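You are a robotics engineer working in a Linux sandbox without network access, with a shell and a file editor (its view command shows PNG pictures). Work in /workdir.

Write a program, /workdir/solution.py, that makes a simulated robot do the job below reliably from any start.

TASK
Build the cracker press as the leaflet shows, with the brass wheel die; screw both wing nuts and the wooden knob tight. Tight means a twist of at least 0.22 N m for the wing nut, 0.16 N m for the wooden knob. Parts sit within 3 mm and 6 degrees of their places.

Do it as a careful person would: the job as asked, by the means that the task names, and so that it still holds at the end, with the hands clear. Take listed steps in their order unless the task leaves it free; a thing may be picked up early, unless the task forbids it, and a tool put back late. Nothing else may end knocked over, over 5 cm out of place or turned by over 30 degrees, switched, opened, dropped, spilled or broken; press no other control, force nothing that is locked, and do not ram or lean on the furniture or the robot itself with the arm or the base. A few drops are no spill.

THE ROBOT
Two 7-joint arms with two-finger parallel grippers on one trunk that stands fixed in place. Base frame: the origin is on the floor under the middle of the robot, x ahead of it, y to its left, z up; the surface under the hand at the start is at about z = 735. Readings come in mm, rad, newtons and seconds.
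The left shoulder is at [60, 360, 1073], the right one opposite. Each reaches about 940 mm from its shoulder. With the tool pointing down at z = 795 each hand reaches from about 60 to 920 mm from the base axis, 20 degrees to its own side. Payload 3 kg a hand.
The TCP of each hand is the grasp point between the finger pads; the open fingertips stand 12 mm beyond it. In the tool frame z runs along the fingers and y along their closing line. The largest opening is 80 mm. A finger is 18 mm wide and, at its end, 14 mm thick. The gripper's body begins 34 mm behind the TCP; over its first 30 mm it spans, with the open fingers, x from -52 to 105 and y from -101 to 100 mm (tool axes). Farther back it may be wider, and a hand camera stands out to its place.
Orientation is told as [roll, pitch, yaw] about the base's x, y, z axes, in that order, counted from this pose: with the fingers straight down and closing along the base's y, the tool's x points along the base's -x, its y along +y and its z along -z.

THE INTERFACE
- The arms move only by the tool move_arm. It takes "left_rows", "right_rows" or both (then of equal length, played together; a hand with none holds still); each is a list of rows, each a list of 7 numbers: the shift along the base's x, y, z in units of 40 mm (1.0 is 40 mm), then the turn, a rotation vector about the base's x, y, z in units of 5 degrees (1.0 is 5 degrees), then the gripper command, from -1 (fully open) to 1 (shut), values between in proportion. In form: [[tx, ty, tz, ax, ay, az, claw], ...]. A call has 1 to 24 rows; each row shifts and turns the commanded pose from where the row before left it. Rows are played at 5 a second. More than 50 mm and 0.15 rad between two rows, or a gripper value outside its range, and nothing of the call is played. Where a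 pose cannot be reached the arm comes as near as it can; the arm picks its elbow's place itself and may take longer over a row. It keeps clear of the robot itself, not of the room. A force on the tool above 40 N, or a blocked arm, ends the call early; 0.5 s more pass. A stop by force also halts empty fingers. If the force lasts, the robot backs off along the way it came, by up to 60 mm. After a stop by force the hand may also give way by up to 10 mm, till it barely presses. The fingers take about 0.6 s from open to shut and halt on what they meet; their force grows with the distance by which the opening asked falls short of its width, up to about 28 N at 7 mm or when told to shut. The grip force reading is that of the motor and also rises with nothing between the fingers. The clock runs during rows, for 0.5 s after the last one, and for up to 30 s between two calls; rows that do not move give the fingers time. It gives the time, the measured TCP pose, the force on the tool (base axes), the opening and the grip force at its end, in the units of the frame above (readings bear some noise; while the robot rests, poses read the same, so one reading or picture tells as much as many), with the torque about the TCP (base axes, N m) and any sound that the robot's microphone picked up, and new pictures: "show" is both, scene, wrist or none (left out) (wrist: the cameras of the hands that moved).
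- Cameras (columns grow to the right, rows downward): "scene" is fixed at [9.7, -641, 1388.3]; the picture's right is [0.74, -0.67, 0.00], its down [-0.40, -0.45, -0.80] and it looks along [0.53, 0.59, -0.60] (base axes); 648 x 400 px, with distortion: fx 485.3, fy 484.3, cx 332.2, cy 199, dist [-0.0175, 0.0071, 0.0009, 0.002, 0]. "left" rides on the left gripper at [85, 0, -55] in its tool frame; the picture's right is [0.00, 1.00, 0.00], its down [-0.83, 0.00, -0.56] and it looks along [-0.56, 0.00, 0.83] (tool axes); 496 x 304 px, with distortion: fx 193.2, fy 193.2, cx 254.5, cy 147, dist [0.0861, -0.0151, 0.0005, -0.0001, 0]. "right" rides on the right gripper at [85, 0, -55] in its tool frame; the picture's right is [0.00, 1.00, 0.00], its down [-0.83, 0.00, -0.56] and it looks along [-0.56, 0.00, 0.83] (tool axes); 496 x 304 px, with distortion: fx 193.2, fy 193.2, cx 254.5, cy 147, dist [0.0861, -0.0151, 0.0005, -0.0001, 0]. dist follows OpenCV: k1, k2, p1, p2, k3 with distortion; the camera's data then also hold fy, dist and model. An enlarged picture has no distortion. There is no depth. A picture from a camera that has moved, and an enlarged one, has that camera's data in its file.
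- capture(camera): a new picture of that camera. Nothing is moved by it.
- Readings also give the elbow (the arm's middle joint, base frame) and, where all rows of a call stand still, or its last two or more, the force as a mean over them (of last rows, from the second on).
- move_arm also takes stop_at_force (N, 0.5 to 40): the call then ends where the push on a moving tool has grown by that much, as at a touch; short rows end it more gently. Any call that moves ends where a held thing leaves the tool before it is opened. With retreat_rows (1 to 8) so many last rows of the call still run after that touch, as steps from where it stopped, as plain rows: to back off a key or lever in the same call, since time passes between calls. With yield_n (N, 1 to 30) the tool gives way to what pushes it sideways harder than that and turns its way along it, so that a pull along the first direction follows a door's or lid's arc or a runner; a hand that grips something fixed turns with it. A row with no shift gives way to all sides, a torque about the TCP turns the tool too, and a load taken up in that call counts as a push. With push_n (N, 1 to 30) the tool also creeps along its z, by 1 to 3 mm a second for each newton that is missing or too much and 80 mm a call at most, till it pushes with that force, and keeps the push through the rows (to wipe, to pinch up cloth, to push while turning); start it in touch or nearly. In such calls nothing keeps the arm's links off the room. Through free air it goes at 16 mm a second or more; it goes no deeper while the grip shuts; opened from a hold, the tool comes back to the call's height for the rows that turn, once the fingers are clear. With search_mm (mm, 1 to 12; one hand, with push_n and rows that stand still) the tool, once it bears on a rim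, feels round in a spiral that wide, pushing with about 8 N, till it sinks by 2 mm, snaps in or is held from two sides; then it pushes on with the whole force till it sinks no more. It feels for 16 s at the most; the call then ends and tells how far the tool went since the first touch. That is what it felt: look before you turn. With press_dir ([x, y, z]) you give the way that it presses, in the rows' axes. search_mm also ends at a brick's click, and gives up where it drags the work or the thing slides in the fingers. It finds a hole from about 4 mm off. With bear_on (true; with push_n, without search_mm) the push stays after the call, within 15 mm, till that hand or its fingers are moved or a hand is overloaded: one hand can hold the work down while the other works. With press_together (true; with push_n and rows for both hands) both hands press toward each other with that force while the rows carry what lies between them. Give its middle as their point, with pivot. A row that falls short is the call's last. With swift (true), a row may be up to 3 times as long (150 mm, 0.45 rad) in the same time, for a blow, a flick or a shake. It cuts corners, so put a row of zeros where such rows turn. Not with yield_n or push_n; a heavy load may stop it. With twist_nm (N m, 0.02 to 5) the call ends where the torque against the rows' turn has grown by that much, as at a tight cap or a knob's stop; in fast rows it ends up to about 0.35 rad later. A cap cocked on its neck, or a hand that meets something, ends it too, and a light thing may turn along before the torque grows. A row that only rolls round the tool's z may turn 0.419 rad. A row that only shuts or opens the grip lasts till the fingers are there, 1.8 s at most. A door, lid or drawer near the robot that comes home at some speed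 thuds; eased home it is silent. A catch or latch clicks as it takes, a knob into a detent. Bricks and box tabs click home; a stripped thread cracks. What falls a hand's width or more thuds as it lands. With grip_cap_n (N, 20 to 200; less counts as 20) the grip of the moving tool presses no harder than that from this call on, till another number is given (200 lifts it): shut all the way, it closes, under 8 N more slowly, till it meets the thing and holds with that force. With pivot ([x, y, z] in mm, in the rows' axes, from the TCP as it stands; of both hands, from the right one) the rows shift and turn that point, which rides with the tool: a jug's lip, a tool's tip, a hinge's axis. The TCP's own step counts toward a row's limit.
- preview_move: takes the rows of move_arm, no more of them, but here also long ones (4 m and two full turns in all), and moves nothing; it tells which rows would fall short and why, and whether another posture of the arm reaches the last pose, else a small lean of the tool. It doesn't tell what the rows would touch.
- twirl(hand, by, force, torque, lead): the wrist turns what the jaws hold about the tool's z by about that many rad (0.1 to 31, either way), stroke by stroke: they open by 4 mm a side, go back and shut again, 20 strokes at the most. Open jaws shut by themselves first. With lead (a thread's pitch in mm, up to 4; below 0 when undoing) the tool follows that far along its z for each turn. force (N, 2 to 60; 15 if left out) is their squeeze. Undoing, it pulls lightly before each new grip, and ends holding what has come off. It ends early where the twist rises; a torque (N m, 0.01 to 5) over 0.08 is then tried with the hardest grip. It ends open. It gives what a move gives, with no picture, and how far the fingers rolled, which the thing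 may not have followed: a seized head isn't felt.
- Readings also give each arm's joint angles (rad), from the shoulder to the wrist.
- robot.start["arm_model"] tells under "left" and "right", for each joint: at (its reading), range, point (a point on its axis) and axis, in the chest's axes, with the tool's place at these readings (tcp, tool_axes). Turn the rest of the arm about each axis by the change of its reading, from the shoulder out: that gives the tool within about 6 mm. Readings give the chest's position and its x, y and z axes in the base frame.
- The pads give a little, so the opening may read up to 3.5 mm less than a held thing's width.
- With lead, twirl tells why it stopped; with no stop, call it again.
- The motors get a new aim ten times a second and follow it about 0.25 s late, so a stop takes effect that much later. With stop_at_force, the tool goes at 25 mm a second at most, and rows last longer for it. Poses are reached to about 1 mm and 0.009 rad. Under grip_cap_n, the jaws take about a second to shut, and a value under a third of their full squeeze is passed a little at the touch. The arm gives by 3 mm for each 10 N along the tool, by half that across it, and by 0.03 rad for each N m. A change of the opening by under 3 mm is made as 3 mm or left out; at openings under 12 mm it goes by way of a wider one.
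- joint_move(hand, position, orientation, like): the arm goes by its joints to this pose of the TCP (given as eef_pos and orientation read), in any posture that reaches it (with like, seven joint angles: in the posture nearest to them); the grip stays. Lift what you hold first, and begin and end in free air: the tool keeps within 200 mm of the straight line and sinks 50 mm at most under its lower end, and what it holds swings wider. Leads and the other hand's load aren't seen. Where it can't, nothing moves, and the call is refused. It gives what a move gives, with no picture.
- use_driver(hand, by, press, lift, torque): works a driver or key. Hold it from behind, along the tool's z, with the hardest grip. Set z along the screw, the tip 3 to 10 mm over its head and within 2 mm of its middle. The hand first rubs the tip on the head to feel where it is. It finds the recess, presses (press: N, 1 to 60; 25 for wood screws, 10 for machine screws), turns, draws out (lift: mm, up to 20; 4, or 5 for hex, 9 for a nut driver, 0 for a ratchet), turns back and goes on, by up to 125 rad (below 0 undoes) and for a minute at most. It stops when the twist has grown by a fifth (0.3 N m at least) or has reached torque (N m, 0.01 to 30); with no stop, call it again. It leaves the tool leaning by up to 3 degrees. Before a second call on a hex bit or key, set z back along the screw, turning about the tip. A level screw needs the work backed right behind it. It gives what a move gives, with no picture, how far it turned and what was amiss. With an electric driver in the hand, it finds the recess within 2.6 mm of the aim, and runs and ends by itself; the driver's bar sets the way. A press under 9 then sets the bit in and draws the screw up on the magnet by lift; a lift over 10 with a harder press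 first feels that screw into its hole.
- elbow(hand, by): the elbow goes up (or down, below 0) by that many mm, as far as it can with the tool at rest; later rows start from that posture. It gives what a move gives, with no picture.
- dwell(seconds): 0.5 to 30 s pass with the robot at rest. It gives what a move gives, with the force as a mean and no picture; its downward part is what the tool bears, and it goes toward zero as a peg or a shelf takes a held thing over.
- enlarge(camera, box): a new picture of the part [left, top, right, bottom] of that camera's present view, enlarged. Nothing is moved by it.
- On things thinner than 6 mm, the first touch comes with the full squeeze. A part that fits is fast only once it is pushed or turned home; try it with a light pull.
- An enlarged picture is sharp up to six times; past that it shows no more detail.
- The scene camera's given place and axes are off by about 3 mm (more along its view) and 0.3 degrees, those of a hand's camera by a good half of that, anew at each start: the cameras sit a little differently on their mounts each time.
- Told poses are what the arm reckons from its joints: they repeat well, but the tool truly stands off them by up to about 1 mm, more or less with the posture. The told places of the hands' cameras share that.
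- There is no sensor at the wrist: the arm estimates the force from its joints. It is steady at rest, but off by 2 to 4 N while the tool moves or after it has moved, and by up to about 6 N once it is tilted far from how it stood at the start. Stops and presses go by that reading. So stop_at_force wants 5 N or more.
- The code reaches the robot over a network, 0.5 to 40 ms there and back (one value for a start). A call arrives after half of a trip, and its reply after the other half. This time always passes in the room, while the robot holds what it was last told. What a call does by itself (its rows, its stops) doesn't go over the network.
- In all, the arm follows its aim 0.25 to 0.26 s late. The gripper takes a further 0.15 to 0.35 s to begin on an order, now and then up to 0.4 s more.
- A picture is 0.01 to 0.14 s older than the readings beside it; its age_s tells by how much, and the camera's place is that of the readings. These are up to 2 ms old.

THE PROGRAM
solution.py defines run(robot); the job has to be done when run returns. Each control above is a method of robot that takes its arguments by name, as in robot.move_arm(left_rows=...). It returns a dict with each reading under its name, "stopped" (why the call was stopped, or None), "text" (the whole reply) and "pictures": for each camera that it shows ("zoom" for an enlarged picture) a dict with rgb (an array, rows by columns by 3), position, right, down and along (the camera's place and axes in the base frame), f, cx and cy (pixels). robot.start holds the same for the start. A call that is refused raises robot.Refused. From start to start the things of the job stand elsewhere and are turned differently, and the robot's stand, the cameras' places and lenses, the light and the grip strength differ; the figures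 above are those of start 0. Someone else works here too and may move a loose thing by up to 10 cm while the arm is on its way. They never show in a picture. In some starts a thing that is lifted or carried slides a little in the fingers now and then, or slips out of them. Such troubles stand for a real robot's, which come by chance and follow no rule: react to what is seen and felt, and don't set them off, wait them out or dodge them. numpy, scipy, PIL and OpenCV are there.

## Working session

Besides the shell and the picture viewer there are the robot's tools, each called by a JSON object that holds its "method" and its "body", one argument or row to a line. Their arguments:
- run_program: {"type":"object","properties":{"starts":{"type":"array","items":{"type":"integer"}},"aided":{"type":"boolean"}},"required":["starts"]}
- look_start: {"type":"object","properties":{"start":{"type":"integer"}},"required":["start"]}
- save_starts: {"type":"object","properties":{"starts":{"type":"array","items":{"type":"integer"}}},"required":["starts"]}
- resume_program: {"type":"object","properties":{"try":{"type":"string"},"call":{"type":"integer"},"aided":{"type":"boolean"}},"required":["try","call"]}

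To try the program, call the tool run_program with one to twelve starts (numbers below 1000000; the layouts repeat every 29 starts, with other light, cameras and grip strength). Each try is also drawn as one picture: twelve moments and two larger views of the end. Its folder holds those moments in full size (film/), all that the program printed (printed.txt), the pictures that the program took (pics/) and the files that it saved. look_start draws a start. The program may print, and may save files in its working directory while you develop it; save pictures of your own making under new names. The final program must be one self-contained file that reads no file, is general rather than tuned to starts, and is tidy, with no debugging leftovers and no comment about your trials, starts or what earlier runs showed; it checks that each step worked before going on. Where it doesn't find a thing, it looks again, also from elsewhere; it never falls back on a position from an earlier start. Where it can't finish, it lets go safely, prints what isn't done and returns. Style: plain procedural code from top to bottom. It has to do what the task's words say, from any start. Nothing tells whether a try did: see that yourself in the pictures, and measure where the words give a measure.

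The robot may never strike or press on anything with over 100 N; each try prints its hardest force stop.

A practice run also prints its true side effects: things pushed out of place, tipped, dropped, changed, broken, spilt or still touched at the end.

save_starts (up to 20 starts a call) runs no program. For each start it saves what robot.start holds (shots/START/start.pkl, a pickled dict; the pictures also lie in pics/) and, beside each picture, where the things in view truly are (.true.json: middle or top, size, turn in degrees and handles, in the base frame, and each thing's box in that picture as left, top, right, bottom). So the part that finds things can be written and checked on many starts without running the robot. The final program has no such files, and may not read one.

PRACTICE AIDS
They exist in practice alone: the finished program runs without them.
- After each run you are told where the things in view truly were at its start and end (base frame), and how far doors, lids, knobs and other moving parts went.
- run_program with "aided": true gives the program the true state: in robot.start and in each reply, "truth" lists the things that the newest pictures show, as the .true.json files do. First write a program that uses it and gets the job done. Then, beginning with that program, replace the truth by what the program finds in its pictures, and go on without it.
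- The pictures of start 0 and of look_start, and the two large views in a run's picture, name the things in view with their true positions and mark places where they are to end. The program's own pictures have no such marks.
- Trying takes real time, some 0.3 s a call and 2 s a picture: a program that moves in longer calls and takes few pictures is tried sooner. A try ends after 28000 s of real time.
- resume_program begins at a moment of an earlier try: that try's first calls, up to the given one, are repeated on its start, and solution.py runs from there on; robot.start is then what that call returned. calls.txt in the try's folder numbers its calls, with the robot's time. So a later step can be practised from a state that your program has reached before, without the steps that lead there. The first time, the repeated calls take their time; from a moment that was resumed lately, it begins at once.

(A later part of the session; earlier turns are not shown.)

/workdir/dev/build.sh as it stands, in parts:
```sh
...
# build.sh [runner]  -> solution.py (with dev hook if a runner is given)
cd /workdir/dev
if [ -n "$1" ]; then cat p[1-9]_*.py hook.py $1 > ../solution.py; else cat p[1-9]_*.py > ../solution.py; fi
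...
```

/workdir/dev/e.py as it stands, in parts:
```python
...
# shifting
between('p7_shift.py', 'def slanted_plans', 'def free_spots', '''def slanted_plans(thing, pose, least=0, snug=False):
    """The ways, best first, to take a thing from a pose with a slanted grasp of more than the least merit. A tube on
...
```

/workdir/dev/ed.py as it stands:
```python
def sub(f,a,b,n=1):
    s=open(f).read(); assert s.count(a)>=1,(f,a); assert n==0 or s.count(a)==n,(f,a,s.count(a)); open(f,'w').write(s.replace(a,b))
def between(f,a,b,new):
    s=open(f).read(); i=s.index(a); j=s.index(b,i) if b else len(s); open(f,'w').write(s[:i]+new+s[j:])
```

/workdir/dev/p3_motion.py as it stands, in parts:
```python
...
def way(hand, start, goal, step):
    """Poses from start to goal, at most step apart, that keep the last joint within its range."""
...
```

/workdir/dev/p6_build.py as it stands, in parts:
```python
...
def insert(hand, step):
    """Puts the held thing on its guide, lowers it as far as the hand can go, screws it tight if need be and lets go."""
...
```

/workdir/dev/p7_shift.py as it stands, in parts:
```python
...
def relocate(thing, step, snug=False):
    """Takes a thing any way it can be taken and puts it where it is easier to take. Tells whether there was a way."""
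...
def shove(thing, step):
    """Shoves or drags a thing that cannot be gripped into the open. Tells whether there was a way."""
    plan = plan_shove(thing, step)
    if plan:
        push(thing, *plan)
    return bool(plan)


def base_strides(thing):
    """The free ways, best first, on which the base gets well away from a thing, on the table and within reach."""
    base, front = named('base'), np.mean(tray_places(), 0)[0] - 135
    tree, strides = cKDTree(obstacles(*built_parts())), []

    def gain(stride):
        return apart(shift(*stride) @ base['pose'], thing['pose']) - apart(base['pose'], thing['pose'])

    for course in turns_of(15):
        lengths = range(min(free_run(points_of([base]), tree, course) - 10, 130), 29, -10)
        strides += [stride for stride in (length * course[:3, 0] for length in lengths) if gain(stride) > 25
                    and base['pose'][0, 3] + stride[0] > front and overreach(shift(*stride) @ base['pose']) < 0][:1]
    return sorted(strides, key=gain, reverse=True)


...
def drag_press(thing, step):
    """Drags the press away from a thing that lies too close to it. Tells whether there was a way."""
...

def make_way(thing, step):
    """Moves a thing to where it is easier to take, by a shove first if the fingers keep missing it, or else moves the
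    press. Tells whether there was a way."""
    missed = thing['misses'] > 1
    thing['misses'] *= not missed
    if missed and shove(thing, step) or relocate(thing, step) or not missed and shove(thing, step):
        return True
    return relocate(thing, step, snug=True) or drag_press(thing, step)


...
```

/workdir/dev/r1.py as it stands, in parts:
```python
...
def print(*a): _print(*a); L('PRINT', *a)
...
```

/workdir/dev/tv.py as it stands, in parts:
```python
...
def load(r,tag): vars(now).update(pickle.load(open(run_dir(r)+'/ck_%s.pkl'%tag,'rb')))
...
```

```bash
cd /workdir/dev && cat > /tmp/e1.py <<'EOF'
import sys; sys.path.insert(0,'/workdir/dev')
from ed import *
s=open('p7_shift.py').read()
a=s.index('def base_strides(thing):'); b=s.index('def make_way(thing, step):')
s=s[:a]+s[b:]
s=s.replace('''    """Moves a thing to where it is easier to take, by a shove first if the fingers keep missing it, or else moves the
    press. Tells whether there was a way."""
    missed = thing['misses'] > 1
    thing['misses'] *= not missed
    if missed and shove(thing, step) or relocate(thing, step) or not missed and shove(thing, step):
        return True
    return relocate(thing, step, snug=True) or drag_press(thing, step)
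''','''    """Moves a thing to where it is easier to take, by a shove first if the fingers keep missing it. Tells whether there
    was a way."""
    missed = thing['misses'] > 1
    thing['misses'] *= not missed
    if missed and shove(thing, step) or relocate(thing, step) or not missed and shove(thing, step):
        return True
    return relocate(thing, step, snug=True)
''')
open('p7_shift.py','w').write(s)
EOF
python3 /tmp/e1.py; grep -n "plan_drag\|drag_press\|base_strides" *.py; cat p5_take.py p6_build.py p8_seek.py; cat build.sh
```

```text
e.py:170:def base_strides(thing):
e.py:185:def plan_drag(thing, step):
e.py:192:    for stride in base_strides(thing) if apart(home, thing['pose']) < 230 else ():
e.py:207:def drag_press(thing, step):
e.py:209:    plan = plan_drag(thing, step)
e.py:223:    return relocate(thing, step, snug=True) or drag_press(thing, step)
e.py:238:sub('hook.py', "traced('plan_put'", "traced('plan_drag', lambda r: r and (r[0], T(r[1]), r[2][:2]))\ntraced('plan_put'")
mc2.py:15:        elif p:=plan_drag(t,step):
r1.py:3:traced('plan_drag', lambda r: r and (r[0], T(r[1]), r[2][:2]))
r2.py:3:traced('plan_drag', lambda r: r and (r[0], T(r[1]), r[2][:2]))
r3.py:3:traced('plan_drag', lambda r: r and (r[0], T(r[1]), r[2][:2]))
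r3.py:28:            plan = plan_drag(fake, step)
tr.py:3:traced('plan_drag', lambda r: r and (r[0], T(r[1]), r[2][:2]))


# ---------------------------------------------------------------- taking

# How a thing is held: its width, how far above its foot the TCP is, the step between the fingers' possible headings.
GRIPS = {'black spacer': (18, 43, 5), 'white spacer': (18, 87, 5), 'dish': (57, 24, 5), 'holder': (57.5, 24, 5),
         'die': (48, 17.5, 5), 'barrel': (48, 75, 5), 'plunger': (9.5, 116, 90), 'top plate': (52, 17, 180),
         'nut': (17, 17, 180), 'ring': (30, 19, 5), 'knob': (48, 32, 5)}


def merit(hand, tool, columns, points, rise):
    """How well a tool pose suits an arm that comes down to it from rise above; at 0 or less it won't do. Nor will
    one like those that the arm has twice failed to reach."""
    roll = abs(roll_of(hand, tool))
    reach = [stretch(hand, shift(z=z) @ tool) for z in (0, rise)]
    if roll > 135 or max(reach) > FULL_STRETCH or min(reach) < FOLDED or wrist(hand, tool)[2] < TABLE + 120:
        return -99.0
    if sum(apart(tool, pose) < 90 and np.abs(tool - pose)[:3, :3].max() < 0.4 for pose in now.unreached[hand]) > 1:
        return -99.0
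    heights = (0,) if tilt(tool) > 165 else (0, 25, 60, 120)
    room = min(clearance(hand, shift(z=z) @ tool, columns, points) for z in heights)
    strain = roll / 500 + ramp(roll + 180 - tilt(tool), 125, 200) + ramp(reach[0], FULL_STRETCH - 25, FULL_STRETCH + 25)
    return min(room - 1, 12) / (1 + 2 * strain)


def near(points, pose, radius=330):
    return points[np.hypot(*(points[:, :2] - pose[:2, 3]).T) < radius]


def gape(width, snug=False):
    return min(width + (7 if snug else 13), 80)


def grip(hand, thing, grasp, width, cock=np.eye(4), snug=False):
    """Looks at a thing from above and from close by, and grips it. A grasp is the tool's pose in the thing's frame
    once the fingers are shut; they come to it turned by cock. Tells whether it holds the thing; it doesn't if things
    have been moved."""
    kind, model, approach = thing['kind'], SHAPES[thing['kind']], grasp @ cock
    make_room(hand)
    now.claw[hand] = claw_for(gape(width, snug))
    travel(hand, shift(z=60) @ thing['pose'] @ approach)
    views = [wide_view(hand)]
    from_afar, still = check_around(thing, views)
    if not still:
        return False
    top = apply(thing['pose'], model['skin'])[:, 2].max()
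    move(hand, at_height(thing['pose'] @ approach, top + 38), step=16)
    views.append(close_view(hand, apply(thing['pose'], model['skin']), 10))
    pose = resettle(kind, thing['pose'], views, 4, screens(thing))[0]
    if resettle(kind, pose, views[1:], 2, screens(thing))[1] < 0.42:
        if from_afar > 0.45:
            return False
        raise lost(thing, 'is not where it was')
    before, thing['pose'], tool = thing['pose'] @ approach, pose, pose @ approach
    if np.abs(tool - before)[:3, :3].max() > 0.15:
        return False
    move(hand, at_height(tool, top + 18))
    short = feel(hand, shift(z=-1.1 if tilt(pose) > 45 else -0.5) @ tool, 5)
    if 2 < short < 5.5:
        move(hand, shift(z=-1.5) @ now.aim[hand])  # a touch makes the hand back off a little
    if short < 5.5:
        set_fingers(hand, 0)
    if not (short < 5.5 and -5.5 < opening(hand) - width < 5):
        thing['misses'] += 1
        raise lost(thing, 'is not between the fingers')
    thing['in hand'], thing['width'] = inverse(grasp), opening(hand)
    thing['in hand'][[0, 2], 3] = (inverse(tcp(hand)) @ pose)[[0, 2], 3]
    now.held[hand] = thing
    return True


def lift_off(hand):
    """Lifts the held thing, or puts it back and lets go if it is caught."""
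    start = now.aim[hand]
    if play(hand, way(hand, start, shift(z=30) @ start, 8), stop_at_force=25):
        move(hand, start, step=4)
        raise Setback(f'the {let_go(hand)["kind"]} is caught')


def see_in_hand(hand, views):
    """Measures how a thing sits in the fingers, where it may have slid or swung. Tells the score."""
    thing, tool = now.held[hand], tcp(hand)
    model, pads = SHAPES[thing['kind']], tool @ shift(z=5)
    sideways = tilt(DOWN @ thing['in hand']) > 30
    freedom = [1.5, 0.3, 4, 0.5, 2, 0.5 if sideways else 3 * (model['period'] > 0)]
    pose, score = thing['pose'], 0.0
    guesses = [pose] + (look_alikes('nut', pose, views) if thing['kind'] == 'nut' else [])
    for slid, swung, guess in product(range(0, 31, 6), (0, -8, 8, -16, 16), guesses):
        if score < 0.65 or slid == swung == 0:
            first = pads @ shift(z=slid) @ turn('y', swung) @ inverse(pads) @ guess
            other, merit = fit(model, first, views, freedom, 4, axes=tool, pivot=pads[:3, 3])
            if merit > 1.1 * score:
                pose, score = other, merit
    square = DOWN @ inverse(tool) @ pose
    thing['in hand'] = DOWN @ (upright(square) if tilt(square) < 1.5 else square)
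    follow_load(hand)
    return score


def let_go(hand):
    thing = now.held.pop(hand)
    set_fingers(hand, opening(hand) + 12)
    return thing


# ---------------------------------------------------------------- building

def stage(kind, guide, x, seat, entry, lowest=0.0, thread=0.0, twist=0.0):
    """A step of the leaflet: a part goes on a guide, x from its middle along the line of the posts. Over the table,
    seat is the height at which it comes to rest, entry that at which it meets the guide, and lowest the least height
    of the TCP that leaves the hand clear. A screwed part goes the last mm on a thread, until it holds a twist."""
    return SimpleNamespace(kind=kind, guide=guide, x=x, seat=TABLE + seat, entry=TABLE + entry, lowest=TABLE + lowest,
                           thread=thread, twist=twist)


OVER_POSTS = stage('holder', 'base', 0, 64, POST_TOP)
STEPS = [*(stage('black spacer', 'base', s * POST_X, 18, POST_TOP, 162) for s in SIDES),
         stage('dish', 'base', 0, 18, 22), OVER_POSTS,
         stage('die', 'holder', 0, 72, 89, 101), stage('barrel', 'holder', 0, 82, 89),
         stage('plunger', 'barrel', 0, 82, 162),
         *(stage('white spacer', 'base', s * POST_X, 72, POST_TOP, 162) for s in SIDES),
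         stage('top plate', 'plunger', 0, 162, 222, 192),
         *(stage('nut', 'base', s * POST_X, 174, POST_TOP, 192, thread=8, twist=0.5) for s in SIDES),
         stage('ring', 'plunger', 0, 174, 222, 192), stage('knob', 'plunger', 0, 210, 222, 192, thread=6, twist=0.4)]
PITCH = 1.25
START_ROLL = 90
ROD_PLAY = 8  # degrees by which the knob takes the square rod along in its hole


def seat_of(step, height):
    """The pose of a step's part, headed as the base is, on its way down."""
    return shift(*named(step.guide)['pose'][:2, 3], height) @ turn('z', heading(named('base')['pose'])) @ shift(step.x)


def best_turn(hand, thing, step, in_hand):
    """The merit of the best of a seat's equal turns for a thing that is held so, and that turn."""
    width, seat = GRIPS[step.kind][0], seat_of(step, step.seat)
    allowed_for = ['plunger'] if step.thread else [step.guide] if step.lowest > TABLE and not step.x else []
    columns, options = hand_columns(width, width + 12), []
    points = near(obstacles(thing, *map(named, allowed_for)), seat)
    spins = turns_of(SHAPES[step.kind]['period'])
    if step.thread:
        spins = [turn('z', START_ROLL - roll_of(hand, seat @ inverse(in_hand)))]
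    for spin in spins:
        tool = seat @ spin @ inverse(in_hand)
        low, high = max(tool[2, 3], step.lowest), tool[2, 3] + max(step.entry, TABLE + POST_TOP) - step.seat + 16
        options.append((merit(hand, at_height(tool, low), columns, points, high - low), spin))
    return max(options, key=lambda option: option[0])


def plan_grasp(thing, step, pose):
    """The best hand and grasp, after their merit, that take a thing that stands so straight to its seat."""
    width, height, period = GRIPS[thing['kind']]
    columns, points = hand_columns(width, gape(width)), near(obstacles(thing), pose)
    options = []
    for hand in HANDS if tilt(pose) < 25 else ():
        there = None
        for spin in turns_of(period):
            grasp = shift(z=height) @ spin @ DOWN
            here = merit(hand, pose @ grasp, columns, points, 180)
            if here > 0:
                if there is None or SHAPES[thing['kind']]['period']:
                    there = best_turn(hand, thing, step, inverse(grasp))[0]
                if there > 0:
                    ease = 1 - stretch(hand, pose @ grasp) / 1000
                    options.append((min(here, there) + 0.2 * (here + there) + ease, hand, grasp))
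    return max(options, key=lambda option: option[0], default=(0, None, None))


def guide_view(hand, step):
    rim = circle(8 if step.x or step.guide == 'plunger' else 30, 0, n=8)[:, :3]
    if step.kind == 'holder':
        rim = np.array([(s * POST_X, 0, 0) for s in SIDES])
    return past_load(close_view(hand, np.vstack([apply(seat_of(step, step.entry - z), rim) for z in (0, 15)]), 10))


def see_guide(step, views):
    """Measures where the top of a step's guide is."""
    guide = named(step.guide)
    top = seat_of(step, step.entry)[:3, 3]
    freedom = [2, 2, 1, 0.3, 0.3, 1.5 * (SHAPES[step.guide]['period'] > 0)]
    pose, score = guide['pose'], 0.0
    for first in [pose] + neighbours(pose, 4) + neighbours(pose, 8):
        if score < 0.5:
            other = fit(SHAPES[step.guide], first, views, freedom, 3, screens(guide), pivot=top)
            pose, score = other if other[1] > 1.2 * score else (pose, score)
    if score < 0.33:
        raise Setback(f'the {step.guide} is not to be seen')
    set_pose(guide, at_height(upright(pose, apply(inverse(guide['pose']), top)), guide['pose'][2, 3]))


def stations(hand, step, spin):
    """Two tool poses from which the camera sees a step's guide past the held thing."""
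    seat, held = seat_of(step, step.entry + 20), inverse(now.held[hand]['in hand'])
    if step.kind == 'top plate':
        return [seat @ spin @ held @ shift(y=85 * s) for s in SIDES]
    swing = turn('z', -np.copysign(75, roll_of(hand, seat @ spin @ held)))
    return [seat @ aside @ spin @ held @ shift(x=-35) for aside in (swing, np.eye(4))]


def askew(hand, step):
    """Whether the held thing has swung or slid too far in the fingers to be put on."""
    thing = now.held[hand]
    swung = tilt(DOWN @ thing['in hand'])
    if swung > (5 if step.thread else 20) or opening(hand) < thing['width'] - 2.5:
        return True
    return swung > 3 and best_turn(hand, thing, step, thing['in hand'])[0] <= 0


def line_up(hand, step):
    """Carries the held thing over its guide, looks at both from three places and lines them up. Gives its turn."""
    thing = now.held[hand]
    for _ in range(3):
        spin, views = best_turn(hand, thing, step, thing['in hand'])[1], []
        for station in stations(hand, step, spin):
            travel(hand, station)
            overview = wide_view(hand)
            views.append(past_load(overview))
            if not check_around(landmark(), views)[1]:
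                break
            views.append(guide_view(hand, step))
        else:
            break
    else:
        raise Setback('the base does not stay in its place')
    score = see_in_hand(hand, [overview, close_view(hand, points_of([thing]), 8)])
    if score < 0.4 or askew(hand, step):
        raise Setback(f'the {step.kind} sits badly in the fingers')
    if step.kind == 'top plate':
        see_guide(OVER_POSTS, views)
    see_guide(step, views)
    over = seat_of(step, step.entry + 12) @ spin @ inverse(thing['in hand'])
    move(hand, at_height(over, now.aim[hand][2, 3]), over)
    views.append(guide_view(hand, step))
    see_guide(step, views)
    close = seat_of(step, step.entry + 5) @ spin @ inverse(thing['in hand'])
    move(hand, close)
    if apart(tcp(hand), close) > 0.6:
        move(hand, close)
    return spin


def sink(hand, height):
    """Lowers the TCP to a height, feeling for the hole where the held thing bears on a rim; not so with the holder on
    the tops of the posts, where it would cock. Tells whether it got there."""
    thing = now.held[hand]
    for _ in range(2):
        start = now.aim[hand]
        slow = at_height(start, max(start[2, 3] - 18, height))
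        play(hand, way(hand, start, slow, 2.5) + way(hand, slow, at_height(start, height), 5), stop_at_force=12)
        if thing['kind'] == 'holder' and thing['pose'][2, 3] > TABLE + POST_TOP - 12:
            return False
        if tcp(hand)[2, 3] > height + 4:
            play(hand, [now.aim[hand]] * 2, push_n=8, search_mm=4)
        if tcp(hand)[2, 3] <= height + 4:
            return True
    return False


def roll(hand, degrees, pace, **options):
    """Rolls the tool clockwise about its z, by pace degrees a row. Tells whether that was stopped."""
    count = int(abs(degrees) / pace) + 1
    return play(hand, [now.aim[hand] @ turn('z', degrees * (k + 1) / count) for k in range(count)], **options)


def half_turn(hand, thing, step, pace, **options):
    """Turns the held thing clockwise as far as the wrist goes. Tells whether it got tight."""
    while (rest := roll_of(hand, now.aim[hand]) + START_ROLL) > 2:
        stopped = roll(hand, rest, pace, twist_nm=step.twist, **options)
        if stopped and 'torque' not in stopped:
            raise lost(thing, f'could not be turned: {stopped}')
        if stopped and roll(hand, 30, 2, twist_nm=step.twist):
            return True
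    return False


def screw(hand, step, free):
    """Screws the held thing down in half turns until it holds its twist, slowly after the first free ones. A hand that
    is off the thread's axis is pulled round it, which shows where the axis is."""
    thing = now.held.pop(hand)
    axis, foot = thing['pose'][:2, 3], thing['pose'][2, 3]
    for count in range(26):
        aim, start = now.aim[hand], tcp(hand)
        if half_turn(hand, thing, step, 23 if count < free else 7.6, **(dict(push_n=6) if count < 3 else {})):
            if count < free:
                raise lost(thing, 'jams before it is down')
            now.held[hand], thing['width'] = thing, opening(hand)
            return
        if roll_of(hand, start) > START_ROLL - 30:
            axis = 0.3 * axis + 0.35 * (start + tcp(hand))[:2, 3]
        set_fingers(hand, max(thing['width'] + 12, 46))
        now.aim[hand][:2, 3], foot = aim[:2, 3], max(foot - PITCH / 2, step.seat)
        centred = shift(*axis, max(foot + GRIPS[step.kind][1], step.lowest)) @ turn('z', yaw_of(now.aim[hand])) @ DOWN
        play(hand, [centred @ turn('z', -22.5 * k) for k in range(9)])
        play(hand, [centred @ turn('z', -180)])
        set_fingers(hand, 0)
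        if abs(opening(hand) - thing['width']) > 3:
            raise lost(thing, 'does not lie between the fingers as it did')
    raise lost(thing, 'does not get tight')


def look_at_seat(step, home, views, others):
    """A step's part as the views show it at home, with its score. The holder's collar hides less of the die than its
    model does, and a nut may stand at any heading."""
    model, others = SHAPES[step.kind], () if step.kind == 'die' else others
    spins = turns_of(20)[:9] if step.kind == 'nut' else [np.eye(4)]
    freedom = [2, 2, 0.5, 0, 0, 6 * (model['period'] > 0)]
    pose, score = best_of([fit(model, home @ spin, views, freedom, 3, others) for spin in spins])
    return pose, score * colour_match(model, pose, views, others)


def leave_seated(hand, step, home):
    """Lets go of a step's part and checks that it is at home. With the knob, the rod is first turned back to the
    middle of its play."""
    if step.kind == 'knob':
        set_fingers(hand, opening(hand) + 10)
        set_fingers(hand, 0)
        roll(hand, -ROD_PLAY, 2)
    thing = let_go(hand)
    thing.update(pose=home, level=step.seat - TABLE)
    move(hand, shift(z=50) @ now.aim[hand], step=16)
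    pose, score = look_at_seat(step, home, [close_view(hand, points_of([thing]), 15)], screens(thing))
    if score < SURE and not step.thread:
        raise lost(thing, 'is not on its seat')
    thing.update(pose=home @ turn('z', heading(pose) - heading(home)), built=True)


def insert(hand, step):
    """Puts the held thing on its guide, lowers it as far as the hand can go, screws it tight if need be and lets go."""
    thing = now.held[hand]
    spin = line_up(hand, step)
    home, above = seat_of(step, step.seat) @ spin, shift(z=20) @ now.aim[hand]
    if step.kind == 'top plate':
        over_posts = seat_of(OVER_POSTS, OVER_POSTS.entry + 5) @ spin @ inverse(thing['in hand'])
        if sink(hand, over_posts[2, 3]):
            move(hand, over_posts)
    if not sink(hand, max((home @ inverse(thing['in hand']))[2, 3] + step.thread - 1, step.lowest)):
        move(hand, above, step=8)
        see_in_hand(hand, [close_view(hand, points_of([thing]), 8)])
        raise Setback(f'the {step.kind} does not go on')
    if step.thread:
        screw(hand, step, step.thread / (PITCH / 2) - 3)
    leave_seated(hand, step, home)


def on_guide(pose, step):
    return apart(pose, seat_of(step, 0)) < 4 and step.seat - 3 < pose[2, 3] < step.entry - 2 and tilt(pose) < 8


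def screw_in_place(thing, step):
    """Takes hold of a part that hangs on its thread and screws it tight."""
    width, height, period = GRIPS[step.kind]
    hand = min(HANDS, key=lambda hand: stretch(hand, thing['pose'] @ DOWN))
    grasps = [shift(z=max(height, step.lowest - thing['pose'][2, 3])) @ spin @ DOWN for spin in turns_of(period)]
    if not grip(hand, thing, min(grasps, key=lambda grasp: abs(roll_of(hand, thing['pose'] @ grasp))), width):
        raise Setback(f'the {step.kind} has moved')
    screw(hand, step, 0)
    leave_seated(hand, step, seat_of(step, step.seat))


# ---------------------------------------------------------------- after a setback

def look_around(pose, margin):
    """Views of a place, and of a margin around it, from three sides or from as near to them as an arm gets."""
    hand = min(HANDS, key=lambda hand: np.hypot(*(pose[:2, 3] - SHOULDERS[hand][:2])))
    make_room(hand)
    now.claw[hand], views = -1.0, []
    for yaw in (-75, 0, 75):
        above = at_height(shift(*pose[:3, 3]), 1020) @ turn('z', bearing(hand, pose) + yaw)
        with suppress(Setback):
            travel(hand, above @ shift(x=-40) @ turn('y', 15) @ DOWN)
        views.append(close_view(hand, pose[None, :3, 3], margin))
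    return views


def find_anyhow(thing, step, views, mirages=()):
    """The best pose, with its score, for a thing that may have fallen onto its seat, its guide or anywhere else."""
    kind, known = thing['kind'], things_but(thing) + list(mirages)
    found = [look_at_seat(step, seat_of(step, step.seat), views, solids_of(known))]
    if found[0][1] < 0.45 or step.thread:
        rests = rests_of(kind, 3, leans_of(kind)) + (rests_of(kind, 12) if kind in ON_SUPPORTS else [])
        found.append(find(kind, rests, views, area_for(kind), known))
        for part in (part for part in floors() if part['built']):
            rests = rests_of(kind, FLOORS[part['kind']][2], leans_of(kind))
            found.append(find(kind, rests, views, square_around(part['pose'], 110), known))
        for height in np.arange(step.seat + 6, step.entry + 1, 6) if kind != 'die' else ():
            found += [match(kind, seat_of(step, height) @ spin, views, 4, solids_of(known))
                      for spin in (turns_of(30)[:6] if kind == 'nut' else [np.eye(4)])]
    return best_of(found)


def seek(thing, step):
    """Looks for a lost thing around its last place, and then all over the table; takes a closer look if in doubt. A
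    doubtful find is good enough in the end, since a thing is looked at again before it is gripped."""
    views, mirages, best = look_around(at_height(thing['pose'], TABLE), 300), [], (None, 0.0)
    if share_seen(landmark()['kind'], landmark()['pose'], views, screens(landmark())) > 0.5:
        spot(landmark(), views, False)
    for places in ((), (), SURVEY, SECOND_SURVEY, ()):
        if best[1] < 0.36:
            views += survey(places)
            pose, score = find_anyhow(thing, step, views, mirages)
            if 0 < score < 0.55:
                mirages.append(dict(thing, pose=pose))
                pose, score = find_anyhow(thing, step, look_around(shift(*middle(step.kind, pose)), 70))
            best = best_of([best, (pose, score)])
    pose, score = best
    thing['vain'] += score <= SURE
    if score > SURE:
        seated = score > 0.36 and on_guide(pose, step) and pose[2, 3] < step.seat + 3 and not step.thread
        thing.update(pose=seat_of(step, step.seat) if seated else pose, level=floor_at(pose[:3, 3]) - TABLE,
                     lost=False, built=seated)


def recover(step):
    """Lifts an empty hand clear, untwists the arms, and looks for a step's part if it is lost."""
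    for hand in HANDS:
        if hand not in now.held and tcp(hand)[2, 3] < 1000:
            set_fingers(hand, opening(hand) + 12)
            move(hand, shift(z=40) @ now.aim[hand], step=10)
        if twist_of(hand) > TWISTED:
            park(hand)
    for thing in now.things:
        if thing['lost'] and thing['kind'] == step.kind and thing['vain'] < 3 and not now.held:
            seek(thing, step)
#!/bin/sh
# build.sh [runner]  -> solution.py (with dev hook if a runner is given)
cd /workdir/dev
if [ -n "$1" ]; then cat p[1-9]_*.py hook.py $1 > ../solution.py; else cat p[1-9]_*.py > ../solution.py; fi
python -m pyflakes ../solution.py 2>/dev/null; python -c "import ast;ast.parse(open('/workdir/solution.py').read())"
```

```bash
cd /workdir/dev && cat p3_motion.py; ls ../runs/044_start90 | head -30; cat r3.py
```

```text
# ---------------------------------------------------------------- the arms

SHOULDERS = {'left': np.array([60.0, 360.0, 1073.0]), 'right': np.array([60.0, -360.0, 1073.0])}
MID_ROLL = {'left': -45.0, 'right': 45.0}
FULL_STRETCH, FOLDED = 706.0, 250.0
PLAIN_POSTURE = [-0.42, -0.42, 0.0, 2.6, 0.0, 0.95, -0.42]  # the joints of a parked arm
TWISTED = 35.0
FINGERTIP = 12.5
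TOUCH = 7.0
# The hand behind the fingers as columns in the tool's frame: x0, x1, y0, y1 and the z of their front.
HAND_BODY = [(-21, 21, -102, 102, -34), (-29, 29, -102, 102, -50), (-53, 0, -16, 16, -43), (72, 106, -13, 13, -44),
             (0, 72, -13, 13, -60), (-44, 44, -18, 18, -105), (-38, 38, -88, 88, -110)]
FOREARM_RADIUS = 54.0


class Setback(Exception):
    """A step did not go as it should."""


def lost(thing, why):
    """Notes that a thing has to be sought anew. Gives the setback to raise."""
    thing['lost'] = True
    return Setback(f'the {thing["kind"]} {why}')


def tcp(hand):
    pose = shift(*now.reading[hand + '_eef_pos'])
    pose[:3, :3] = Rotation.from_euler('xyz', now.reading[hand + '_orientation']).as_matrix()
    return pose @ DOWN


def opening(hand):
    return now.reading[hand + '_gripper_width']


def yaw_of(tool):
    return np.degrees(np.arctan2(-tool[0, 1], tool[1, 1]))


def bearing(hand, tool):
    x, y = tool[:2, 3] - SHOULDERS[hand][:2]
    return np.degrees(np.arctan2(y, x))


def roll_of(hand, tool):
    """How far the last joint is from the middle of its range, which spans 164 degrees either way."""
    return wrap(yaw_of(tool) - bearing(hand, tool) - MID_ROLL[hand])


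def arm_frame(hand, tool):
    """The tool's frame, turned about its z so that its x points to the shoulder's side."""
    x, y, _ = apply(inverse(tool), SHOULDERS[hand])
    return tool @ turn('z', np.degrees(np.arctan2(y, x)))


def wrist(hand, tool):
    return apply(arm_frame(hand, tool), (88, 0, -207))


def stretch(hand, tool):
    return np.linalg.norm(wrist(hand, tool) - SHOULDERS[hand])


def forearm(hand, tool):
    """The middles of balls that cover the wrist and the forearm, which bulges toward the other arm."""
    joint, inward = wrist(hand, tool), -np.sign(SHOULDERS[hand][1]) * arm_frame(hand, tool)[:3, 1]
    rising = unit(unit(SHOULDERS[hand] - joint) + (0, 0, 0.2))
    return np.array([joint + s * inward + t * rising for s in (0, 45, 90) for t in (0, 60, 120)])


def hand_columns(shut, wide):
    """The columns of the whole hand, with its fingers anywhere between two openings."""
    finger = [(-9, 9, 0, 14, FINGERTIP - 1), (-10, 10, 3, 19, -4), (-10.5, 10.5, 9, 25, -13)]
    spans = [(x0, x1, *sorted((s * (shut / 2 + y0), s * (wide / 2 + y1))), z)
             for x0, x1, y0, y1, z in finger for s in SIDES]
    return np.array(spans + HAND_BODY)


def gap_to(columns, points):
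    x0, x1, y0, y1, front = columns.T[..., None]
    x, y, z = points.T
    beyond = np.array([np.maximum(x0 - x, x - x1), np.maximum(y0 - y, y - y1), z - front])
    return (np.linalg.norm(np.maximum(beyond, 0), axis=0) + np.minimum(beyond.max(0), 0)).min(initial=99)


def clearance(hand, tool, columns, points):
    """The room between points and a hand that comes to a pose along its fingers, with its wrist and forearm."""
    local, balls = apply(inverse(tool), points[points[:, 2] > tool[2, 3] - 90]), forearm(hand, tool)
    return min(gap_to(columns, local[(np.abs(local[:, :2]) < 125).all(1) & (local[:, 2] < 30)]),
               cdist(balls, points[points[:, 2] > balls[:, 2].min() - 80]).min(initial=999) - FOREARM_RADIUS)


def corners_of(columns):
    return np.array([(x, y, z) for x0, x1, y0, y1, z in columns for x in (x0, x1) for y in np.linspace(y0, y1, 5)])


def clears_floor(tool, columns, floor=None):
    """Whether the fingers stay just over a floor, or over what lies under them, and the rest of the hand a bit more."""
    corners = corners_of(columns)
    points = apply(tool, corners)
    return (points[:, 2] > (floor_at(points) if floor is None else floor) + np.where(corners[:, 2] > -30, 0.8, 4)).all()


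def way(hand, start, goal, step):
    """Poses from start to goal, at most step apart, that keep the last joint within its range."""
    spin = roll_of(hand, goal) - roll_of(hand, start) + wrap(bearing(hand, goal) - bearing(hand, start))
    swing = Rotation.from_matrix((turn('z', -spin) @ goal @ inverse(start))[:3, :3]).as_rotvec()
    stride = goal[:3, 3] - start[:3, 3]
    count = int(max(np.linalg.norm(stride) / step, np.hypot(spin, np.degrees(np.linalg.norm(swing))) / 7.5)) + 1
    poses = []
    for t in np.arange(1, count + 1) / count:
        poses.append(shift(*start[:3, 3] + t * stride) @ turn('z', t * spin))
        poses[-1][:3, :3] = poses[-1][:3, :3] @ Rotation.from_rotvec(t * swing).as_matrix() @ start[:3, :3]
    return poses


def blend(a, b, share):
    """The pose that lies a share of the way from a to b."""
    swing = Rotation.from_matrix(b[:3, :3] @ a[:3, :3].T).as_rotvec()
    pose = shift(*a[:3, 3] + share * (b - a)[:3, 3])
    pose[:3, :3] = Rotation.from_rotvec(share * swing).as_matrix() @ a[:3, :3]
    return pose


def rows_through(hand, poses):
    rows = []
    for a, b in zip([now.aim[hand]] + poses, poses):
        spin = Rotation.from_matrix(b[:3, :3] @ a[:3, :3].T).as_rotvec(degrees=True)
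        rows.append([*map(float, (b - a)[:3, 3] / 40), *map(float, spin / 5), now.claw[hand]])
    return rows


def follow_load(hand):
    """Notes where the thing in a hand now is, and whether it is still between the fingers."""
    thing = now.held.get(hand)
    if thing:
        thing['pose'] = tcp(hand) @ thing['in hand']
        if opening(hand) < thing['width'] - 4:
            del now.held[hand]
            raise lost(thing, 'slipped out of the fingers')


def play(hand, poses, **options):
    """Takes the tool through poses, a row each. Tells why it was stopped, if it was. The arm lands a little off at
    random, so its aim is taken to lie between where it was sent and where it stands."""
    for k in range(0, len(poses), 24):
        rows, goal = rows_through(hand, poses[k:k + 24]), poses[k:k + 24][-1]
        now.reading = now.robot.move_arm(**{hand + '_rows': rows}, **options)
        stopped = now.reading['stopped']
        miss = np.linalg.norm((tcp(hand) - goal)[:3, 3])
        if miss > 12 and not stopped and 'push_n' not in options:
            stopped = 'the pose is out of its reach'
            now.unreached[hand].append(poses[-1])
        now.aim[hand] = blend(goal, tcp(hand), 1.0 if stopped or miss > 4 or 'push_n' in options else 0.4)
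        follow_load(hand)
        if stopped:
            return stopped
    return None


def move(hand, *goals, step=12.0):
    """Goes straight from goal to goal through free air and comes to rest."""
    poses = [pose for a, b in zip((now.aim[hand],) + goals, goals) for pose in way(hand, a, b, step)]
    stopped = play(hand, poses + poses[-1:])
    if stopped:
        raise Setback(f'the {hand} hand was stopped: {stopped}')


def feel(hand, goal, step=4.0, force=TOUCH):
    """Goes down toward a goal until the tool touches something. Gives the height that is left."""
    play(hand, way(hand, now.aim[hand], goal, step), stop_at_force=force)
    return tcp(hand)[2, 3] - goal[2, 3]


def claw_for(width):
    return float(np.clip(1 - width / 40, -1, 1))


def set_fingers(hand, width):
    now.claw[hand] = claw_for(width)
    play(hand, [now.aim[hand]])


def obstacles(*but):
    """Points on all that stands on the table."""
    return points_of(things_but(*but, *now.held.values()))


def within_reach(hand, tool):
    """A pose, drawn toward the shoulder if the arm cannot reach it."""
    while stretch(hand, tool) > FULL_STRETCH:
        tool = shift(*4 * unit(SHOULDERS[hand][:2] - tool[:2, 3])) @ tool
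    return tool


def travel(hand, goal):
    """Rises, crosses over all that stands on the table and stops over a goal."""
    body = corners_of(hand_columns(0, 80))
    if hand in now.held:
        body = np.vstack([body, apply(now.held[hand]['in hand'], SHAPES[now.held[hand]['kind']]['skin'])])
    tall = obstacles()
    tall = tall[tall[:, 2] > TABLE + 150]
    skyline = np.full((130, 160), TABLE + 150, np.float32)
    np.maximum.at(skyline, tuple((tall[:, :2] / 10 + (0, 80)).astype(int).T), tall[:, 2])
    skyline = cv2.dilate(skyline, np.ones((7, 7), np.uint8))
    start = now.aim[hand]
    poses = [start] + way(hand, start, goal, 40)
    needed = []
    for pose in poses:
        points = np.vstack([apply(pose, body), forearm(hand, pose) - (0, 0, FOREARM_RADIUS)])
        under = skyline[tuple(np.clip(points[:, :2] / 10 + (0, 80), 0, (129, 159)).astype(int).T)]
        needed.append(pose[2, 3] + (under + 16 - points[:, 2]).max())
    needed[0], needed[-1] = max(needed[0], start[2, 3]), max(needed[-1], goal[2, 3])
    order = np.arange(len(poses))
    heights = (np.array(needed) - 22 * np.maximum(np.abs(order - order[:, None]) - 1, 0)).max(1)
    poses = [within_reach(hand, at_height(pose, z)) for pose, z in zip(poses, heights)]
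    stopped = play(hand, way(hand, start, poses[0], 25) + poses[1:] + poses[-1:])
    if stopped:
        raise Setback(f'the {hand} hand was stopped: {stopped}')


def twist_of(hand):
    """How far an upper arm is turned about itself. It drifts as the arm works, which eats up the joints' ranges."""
    return abs(np.degrees(now.reading[hand + '_joint angles'][2]))


def park(hand):
    """Takes a hand out of the other's way, and its arm back to a plain posture."""
    side = np.sign(SHOULDERS[hand][1])
    goal = shift(420, side * 520, 1030) @ DOWN
    if np.linalg.norm((tcp(hand) - goal)[:3, 3]) > 30:
        travel(hand, goal)
    if twist_of(hand) > 15:
        with suppress(now.robot.Refused):
            now.reading = now.robot.joint_move(hand=hand, position=goal[:3, 3].tolist(), orientation=[0, 0, 0],
                                               like=PLAIN_POSTURE)
        now.aim[hand] = tcp(hand)
        follow_load(hand)


def make_room(hand):
    """Parks the other hand, and this one too if its arm has twisted."""
    park(HANDS[hand == 'left'])
    if twist_of(hand) > TWISTED:
        park(hand)
calls.txt
ck_0.pkl
ck_1.pkl
ck_10.pkl
ck_2.pkl
ck_3.pkl
ck_4.pkl
ck_5.pkl
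ck_6.pkl
ck_7.pkl
ck_8.pkl
ck_9.pkl
ck_base.pkl
ck_fail.pkl
ck_stock.pkl
film
film.png
fits.pkl
log.txt
pics
printed.txt
solution.py
v
traced('plan_shift', lambda r: r and (r.hand, T(r.grasp), r.width, r.stands_up))
traced('plan_shove', lambda r: r and (r[0], T(r[1]), r[2][:2]))
traced('plan_drag', lambda r: r and (r[0], T(r[1]), r[2][:2]))
traced('plan_put', lambda r: (round(r[0], 1), r[1] is not None and P(r[1])))
traced('find_anyhow', lambda r: (r[0] is not None and P(r[0]), r[1]))
traced('look_at_seat', lambda r: (P(r[0]), round(r[1], 2)))
_print = print
def print(*a): _print(*a); L('PRINT', *a)
def steps_from(first):
    try:
        if first < 0:
            take_stock(); checkpoint('stock'); bring_base_near(); checkpoint('base')
        for k, step in list(enumerate(STEPS))[max(first,0):]:
            if not install(step):
                print('NOT DONE', k); checkpoint('fail'); break
            checkpoint(k)
        withdraw(step)
    except Exception:
        traceback.print_exc(file=sys.stdout); checkpoint('fail')
_install = install
START = int(os.getcwd().split('start')[-1].split('_')[0])
WHEN, FORCES = {87: (2, (10, 16, 24)), 88: (10, (10, 16, 24)), 90: (11, (16, 24)), 94: (7, (16, 24))}[START]
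def install(step):
    if step is STEPS[WHEN]:
        for force in FORCES:
            base = named('base'); home = base['pose']
            fake = dict(loose_parts(step)[0], pose=shift(110, 0, 0) @ home)
            plan = plan_drag(fake, step)
            if plan:
                try:
                    push(base, *plan, force)
                    score = spot(landmark(), look_around(base['pose'], 200), False)
                except Setback as trouble:
                    score = trouble
                print('DRAG', force, plan[2][:2], P(home), '->', P(base['pose']), score, [(t['centre'], t['yaw']) for t in DEV.truth if t['name'] == 'press base'])
                if apart(home, base['pose']) > 30: break
    return _install(step)
def run(robot):
    begin(Proxy(robot)); steps_from(-1)
```

```bash
cd /workdir/dev && sed -i "/plan_drag/d" r1.py tr.py && ./build.sh && cat > /tmp/c90.py <<'EOF'
import sys; sys.path.insert(0,'/workdir/dev')
import pickle, numpy as np
np.set_printoptions(precision=1, suppress=True, linewidth=150)
for tag in ['stock','base','9','10','fail']:
    d=pickle.load(open(f'/workdir/runs/044_start90/ck_{tag}.pkl','rb'))
    d=d if isinstance(d,dict) else vars(d)
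    print(tag)
    for t in d['things']:
        if t['built'] or t['kind']=='nut':
            p=t['pose']; print('  ',t['kind'],p[:3,3],round(np.degrees(np.arctan2(p[1,0],p[0,0])),1),round(np.degrees(np.arccos(np.clip(p[2,2],-1,1))),1),t['built'],t['lost'])
    print('  unreached',{h:len(v) for h,v in d['unreached'].items()})
EOF
python3 /tmp/c90.py | tail -64; cat ../runs/044_start90/printed.txt | cut -c1-220 | head -40
```

```text
stock
   base [662.1 -17.3 735.1] 3.0 0.0 True False
   nut [ 522.8 -248.7  749.4] 78.0 90.0 False False
   nut [ 515.9 -182.2  749.3] -107.3 90.1 False False
  unreached {'left': 0, 'right': 0}
base
   base [662.1 -17.3 735.1] 3.0 0.0 True False
   nut [ 522.8 -248.7  749.4] 78.0 90.0 False False
   nut [ 515.9 -182.2  749.3] -107.3 90.1 False False
  unreached {'left': 0, 'right': 0}
9
   base [662.2 -16.8 735.1] 2.6 0.0 True False
   die [661.9 -18.2 807. ] -7.4 0.0 True False
   top plate [662.4 -17.6 897. ] -177.1 0.0 True False
   holder [662.  -18.3 799. ] 3.0 0.0 True False
   white spacer [606.2 -19.3 807. ] 17.6 0.0 True False
   white spacer [718.1 -14.3 807. ] 22.6 0.0 True False
   plunger [662.4 -17.6 817. ] 0.7 0.0 True False
   barrel [661.1 -18.3 817. ] -12.4 0.0 True False
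   dish [662.2 -16.8 753. ] 102.6 0.0 True False
   black spacer [606.2 -19.3 753. ] -37.4 0.0 True False
   black spacer [718.1 -14.3 753. ] -32.4 0.0 True False
   nut [ 522.8 -248.7  749.4] 78.0 90.0 False False
   nut [ 515.9 -182.2  749.3] -107.3 90.1 False False
  unreached {'left': 0, 'right': 0}
10
   base [662.8 -16.8 735.1] 3.1 0.0 True False
   die [662.5 -18.2 807. ] -6.9 0.0 True False
   top plate [663.  -17.6 897. ] -176.6 0.0 True False
   holder [662.7 -18.3 799. ] 3.5 0.0 True False
   white spacer [606.9 -19.9 807. ] 18.1 0.0 True False
   white spacer [718.7 -13.8 807. ] 23.1 0.0 True False
   plunger [663.  -17.6 817. ] 1.2 0.0 True False
   barrel [661.8 -18.3 817. ] -11.9 0.0 True False
   dish [662.8 -16.8 753. ] 103.1 0.0 True False
   black spacer [606.9 -19.9 753. ] -36.9 0.0 True False
   black spacer [718.7 -13.8 753. ] -31.9 0.0 True False
   nut [606.9 -19.9 909. ] 121.3 0.0 True False
   nut [ 515.9 -182.2  749.3] -107.3 90.1 False False
  unreached {'left': 0, 'right': 0}
fail
   base [660.8 -16.1 429.5] 0.7 0.0 True False
   die [660.  -18.1 650.9] -3.9 0.0 True False
   top plate [661.6 -17.2 928. ] -179.2 0.0 True False
   holder [660.4 -18.2 626.2] 0.9 0.0 True False
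   white spacer [482.4 -18.2 650.9] 7.7 0.0 True False
   white spacer [839.1 -14.  650.9] 10.3 0.0 True False
   plunger [661.6 -17.2 681.6] -0.2 0.0 True False
   barrel [657.5 -18.2 681.6] -6.2 0.0 True False
   dish [660.8 -16.1 484.6] 117.6 0.0 True False
   black spacer [482.4 -18.2 484.6] -19.4 0.0 True False
   black spacer [839.1 -14.  484.6] -16.4 0.0 True False
   nut [482.4 -18.2 964.9] 143.0 0.0 True False
   nut [ 689.2 -167.4  741. ] 75.6 0.0 False True
  unreached {'left': 0, 'right': 0}
DRAG 16 [-130.    0.] (662.8 -16.8 735.1 h3.1 t0.0) -> (661.6 -17.4 735.1 h2.7 t0.0) 0.7072454983315785 [([662.0, -17.0, 830.0], 3.0)]
DRAG 24 [-130.    0.] (661.6 -17.4 735.1 h2.7 t0.0) -> (661.5 -17.1 732.2 h2.7 t0.0) 0.5624935324554806 [([662.0, -17.0, 830.0], 3.0)]
nut: the nut slipped out of the fingers
nut: the base is not to be seen
nut: the nut cannot be taken
nut: the nut cannot be taken
nut: the nut cannot be taken
nut: the nut cannot be taken
nut: the nut cannot be taken
nut: the nut cannot be taken
nut: the nut cannot be taken
nut: the nut cannot be taken
nut: the nut cannot be taken
nut: the nut cannot be taken
NOT DONE 11
```

```bash
cd /workdir/dev && sed -n 1,110p p1_shapes.py; cat > /tmp/c91.py <<'EOF'
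import pickle, numpy as np, glob, os
for run in sorted(glob.glob('/workdir/runs/04[24]_start*')):
    out=[]
    for tag in ['base','3','6','9','10','11','12','13']:
        f=f'{run}/ck_{tag}.pkl'
        if os.path.exists(f):
            d=pickle.load(open(f,'rb')); d=d if isinstance(d,dict) else vars(d)
            out.append('%s:%.0e'%(tag,max(np.abs(t['pose'][:3,:3]@t['pose'][:3,:3].T-np.eye(3)).max() for t in d['things'])))
    print(os.path.basename(run),*out)
EOF
python3 /tmp/c91.py
```

```text
"""Builds the cracker press in the order of its leaflet. Lengths are in mm; poses are 4 x 4 matrices."""
from contextlib import suppress
from itertools import chain, product
from types import SimpleNamespace

import cv2
import numpy as np
from scipy.spatial import cKDTree
from scipy.spatial.distance import cdist
from scipy.spatial.transform import Rotation

cv2.setNumThreads(1)

TABLE = 735.0
POST_X, POST_TOP = 56.0, 191.0
HANDS = ('left', 'right')

now = SimpleNamespace()  # the robot, its last reading and what is known of the things


# ---------------------------------------------------------------- poses

def shift(x=0.0, y=0.0, z=0.0):
    pose = np.eye(4)
    pose[:3, 3] = x, y, z
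    return pose


def turn(axis, degrees):
    c, s = np.cos(np.radians(degrees)), np.sin(np.radians(degrees))
    i, j = {'x': (1, 2), 'y': (2, 0), 'z': (0, 1)}[axis]
    pose = np.eye(4)
    pose[i, i], pose[i, j], pose[j, i], pose[j, j] = c, -s, s, c
    return pose


def turns_of(period):
    return [turn('z', yaw) for yaw in range(0, 360, period or 5)]


def inverse(pose):
    back = np.eye(4)
    back[:3, :3] = pose[:3, :3].T
    back[:3, 3] = -pose[:3, :3].T @ pose[:3, 3]
    return back


def apply(pose, points):
    return np.asarray(points, float) @ pose[:3, :3].T + pose[:3, 3]


def unit(vectors):
    return vectors / np.maximum(np.linalg.norm(vectors, axis=-1, keepdims=True), 1e-9)


def wrap(degrees, period=360.0):
    return (degrees + period / 2) % period - period / 2


def heading(pose):
    return np.degrees(np.arctan2(pose[1, 0], pose[0, 0]))


def tilt(pose):
    return np.degrees(np.arccos(np.clip(pose[2, 2], -1, 1)))


def apart(a, b):
    """The level distance between two poses."""
    return np.linalg.norm(a[:2, 3] - b[:2, 3])


def upright(pose, pivot=(0, 0, 0)):
    """A pose without its tilt, turned about a point of its own."""
    return shift(*apply(pose, pivot)) @ turn('z', heading(pose)) @ shift(*-np.array(pivot, float))


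def unrolled(pose):
    """The pose of a thing on its side, turned about its axis until its x is level."""
    return pose @ turn('z', -np.degrees(np.arctan2(pose[2, 0], pose[2, 1])))


def at_height(pose, z):
    return shift(z=z - pose[2, 3]) @ pose


def neighbours(pose, by):
    return [pose @ shift(x, y) for x, y in ((by, 0), (-by, 0), (0, by), (0, -by))]


def best_of(results):
    """The result, a pose with its score, that scores highest."""
    return max(results, key=lambda result: result[1])


DOWN = turn('y', 180)


# ---------------------------------------------------------------- shapes of the things

def block(x0, x1, y0, y1, z0, z1, frame=np.eye(4)):
    middle = shift((x0 + x1) / 2, (y0 + y1) / 2, (z0 + z1) / 2)
    return False, frame @ middle, np.abs([x1 - x0, y1 - y0, z1 - z0]) / 2


def cylinder(r, z0, z1, x=0.0, y=0.0, frame=np.eye(4)):
    return True, frame @ shift(x, y, (z0 + z1) / 2), np.array([r, r, (z1 - z0) / 2])


def line(a, b, spacing=2.0):
042_start20 base:7e-16 3:1e-13 6:1e-13 9:2e-11 10:3e-11 11:8e-11 12:3e-10 13:1e-09
042_start21 base:2e-15 3:6e-13 6:6e-13 9:8e-11 10:1e-10 11:4e-10 12:2e-09 13:6e-09
042_start22 base:4e-16 3:6e-14 6:1e-12 9:3e-11 10:5e-11 11:1e-10 12:1e-09 13:4e-09
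042_start23 base:4e-16 3:2e-13 6:2e-13 9:3e-11 10:5e-11 11:1e-10 12:9e-10 13:4e-09
042_start24 base:9e-16 3:3e-13 6:3e-13 9:3e-11 10:6e-11 11:2e-10 12:6e-10 13:2e-09
042_start25 base:3e-15 3:7e-13 6:7e-13 9:8e-11 10:2e-10 11:4e-10 12:2e-09 13:7e-09
042_start26 base:4e-16
042_start27 base:4e-16 3:1e-12 6:4e-12 9:5e-10 10:9e-10 11:2e-09 12:1e-08 13:4e-08
044_start87 base:4e-16 3:2e-08 6:2e-08 9:5e-05 10:8e-05 11:2e-04 12:9e-04 13:3e-03
044_start88 base:7e-16 3:2e-14 6:8e-14 9:2e-11 10:1e-07 11:5e-07 12:2e-06 13:8e-06
044_start90 base:7e-16 3:6e-14 6:6e-14 9:7e-12 10:1e-11
044_start94 base:1e-13 3:2e-11 6:2e-11 9:6e-06 10:1e-05 11:3e-05 12:1e-04 13:4e-04
```

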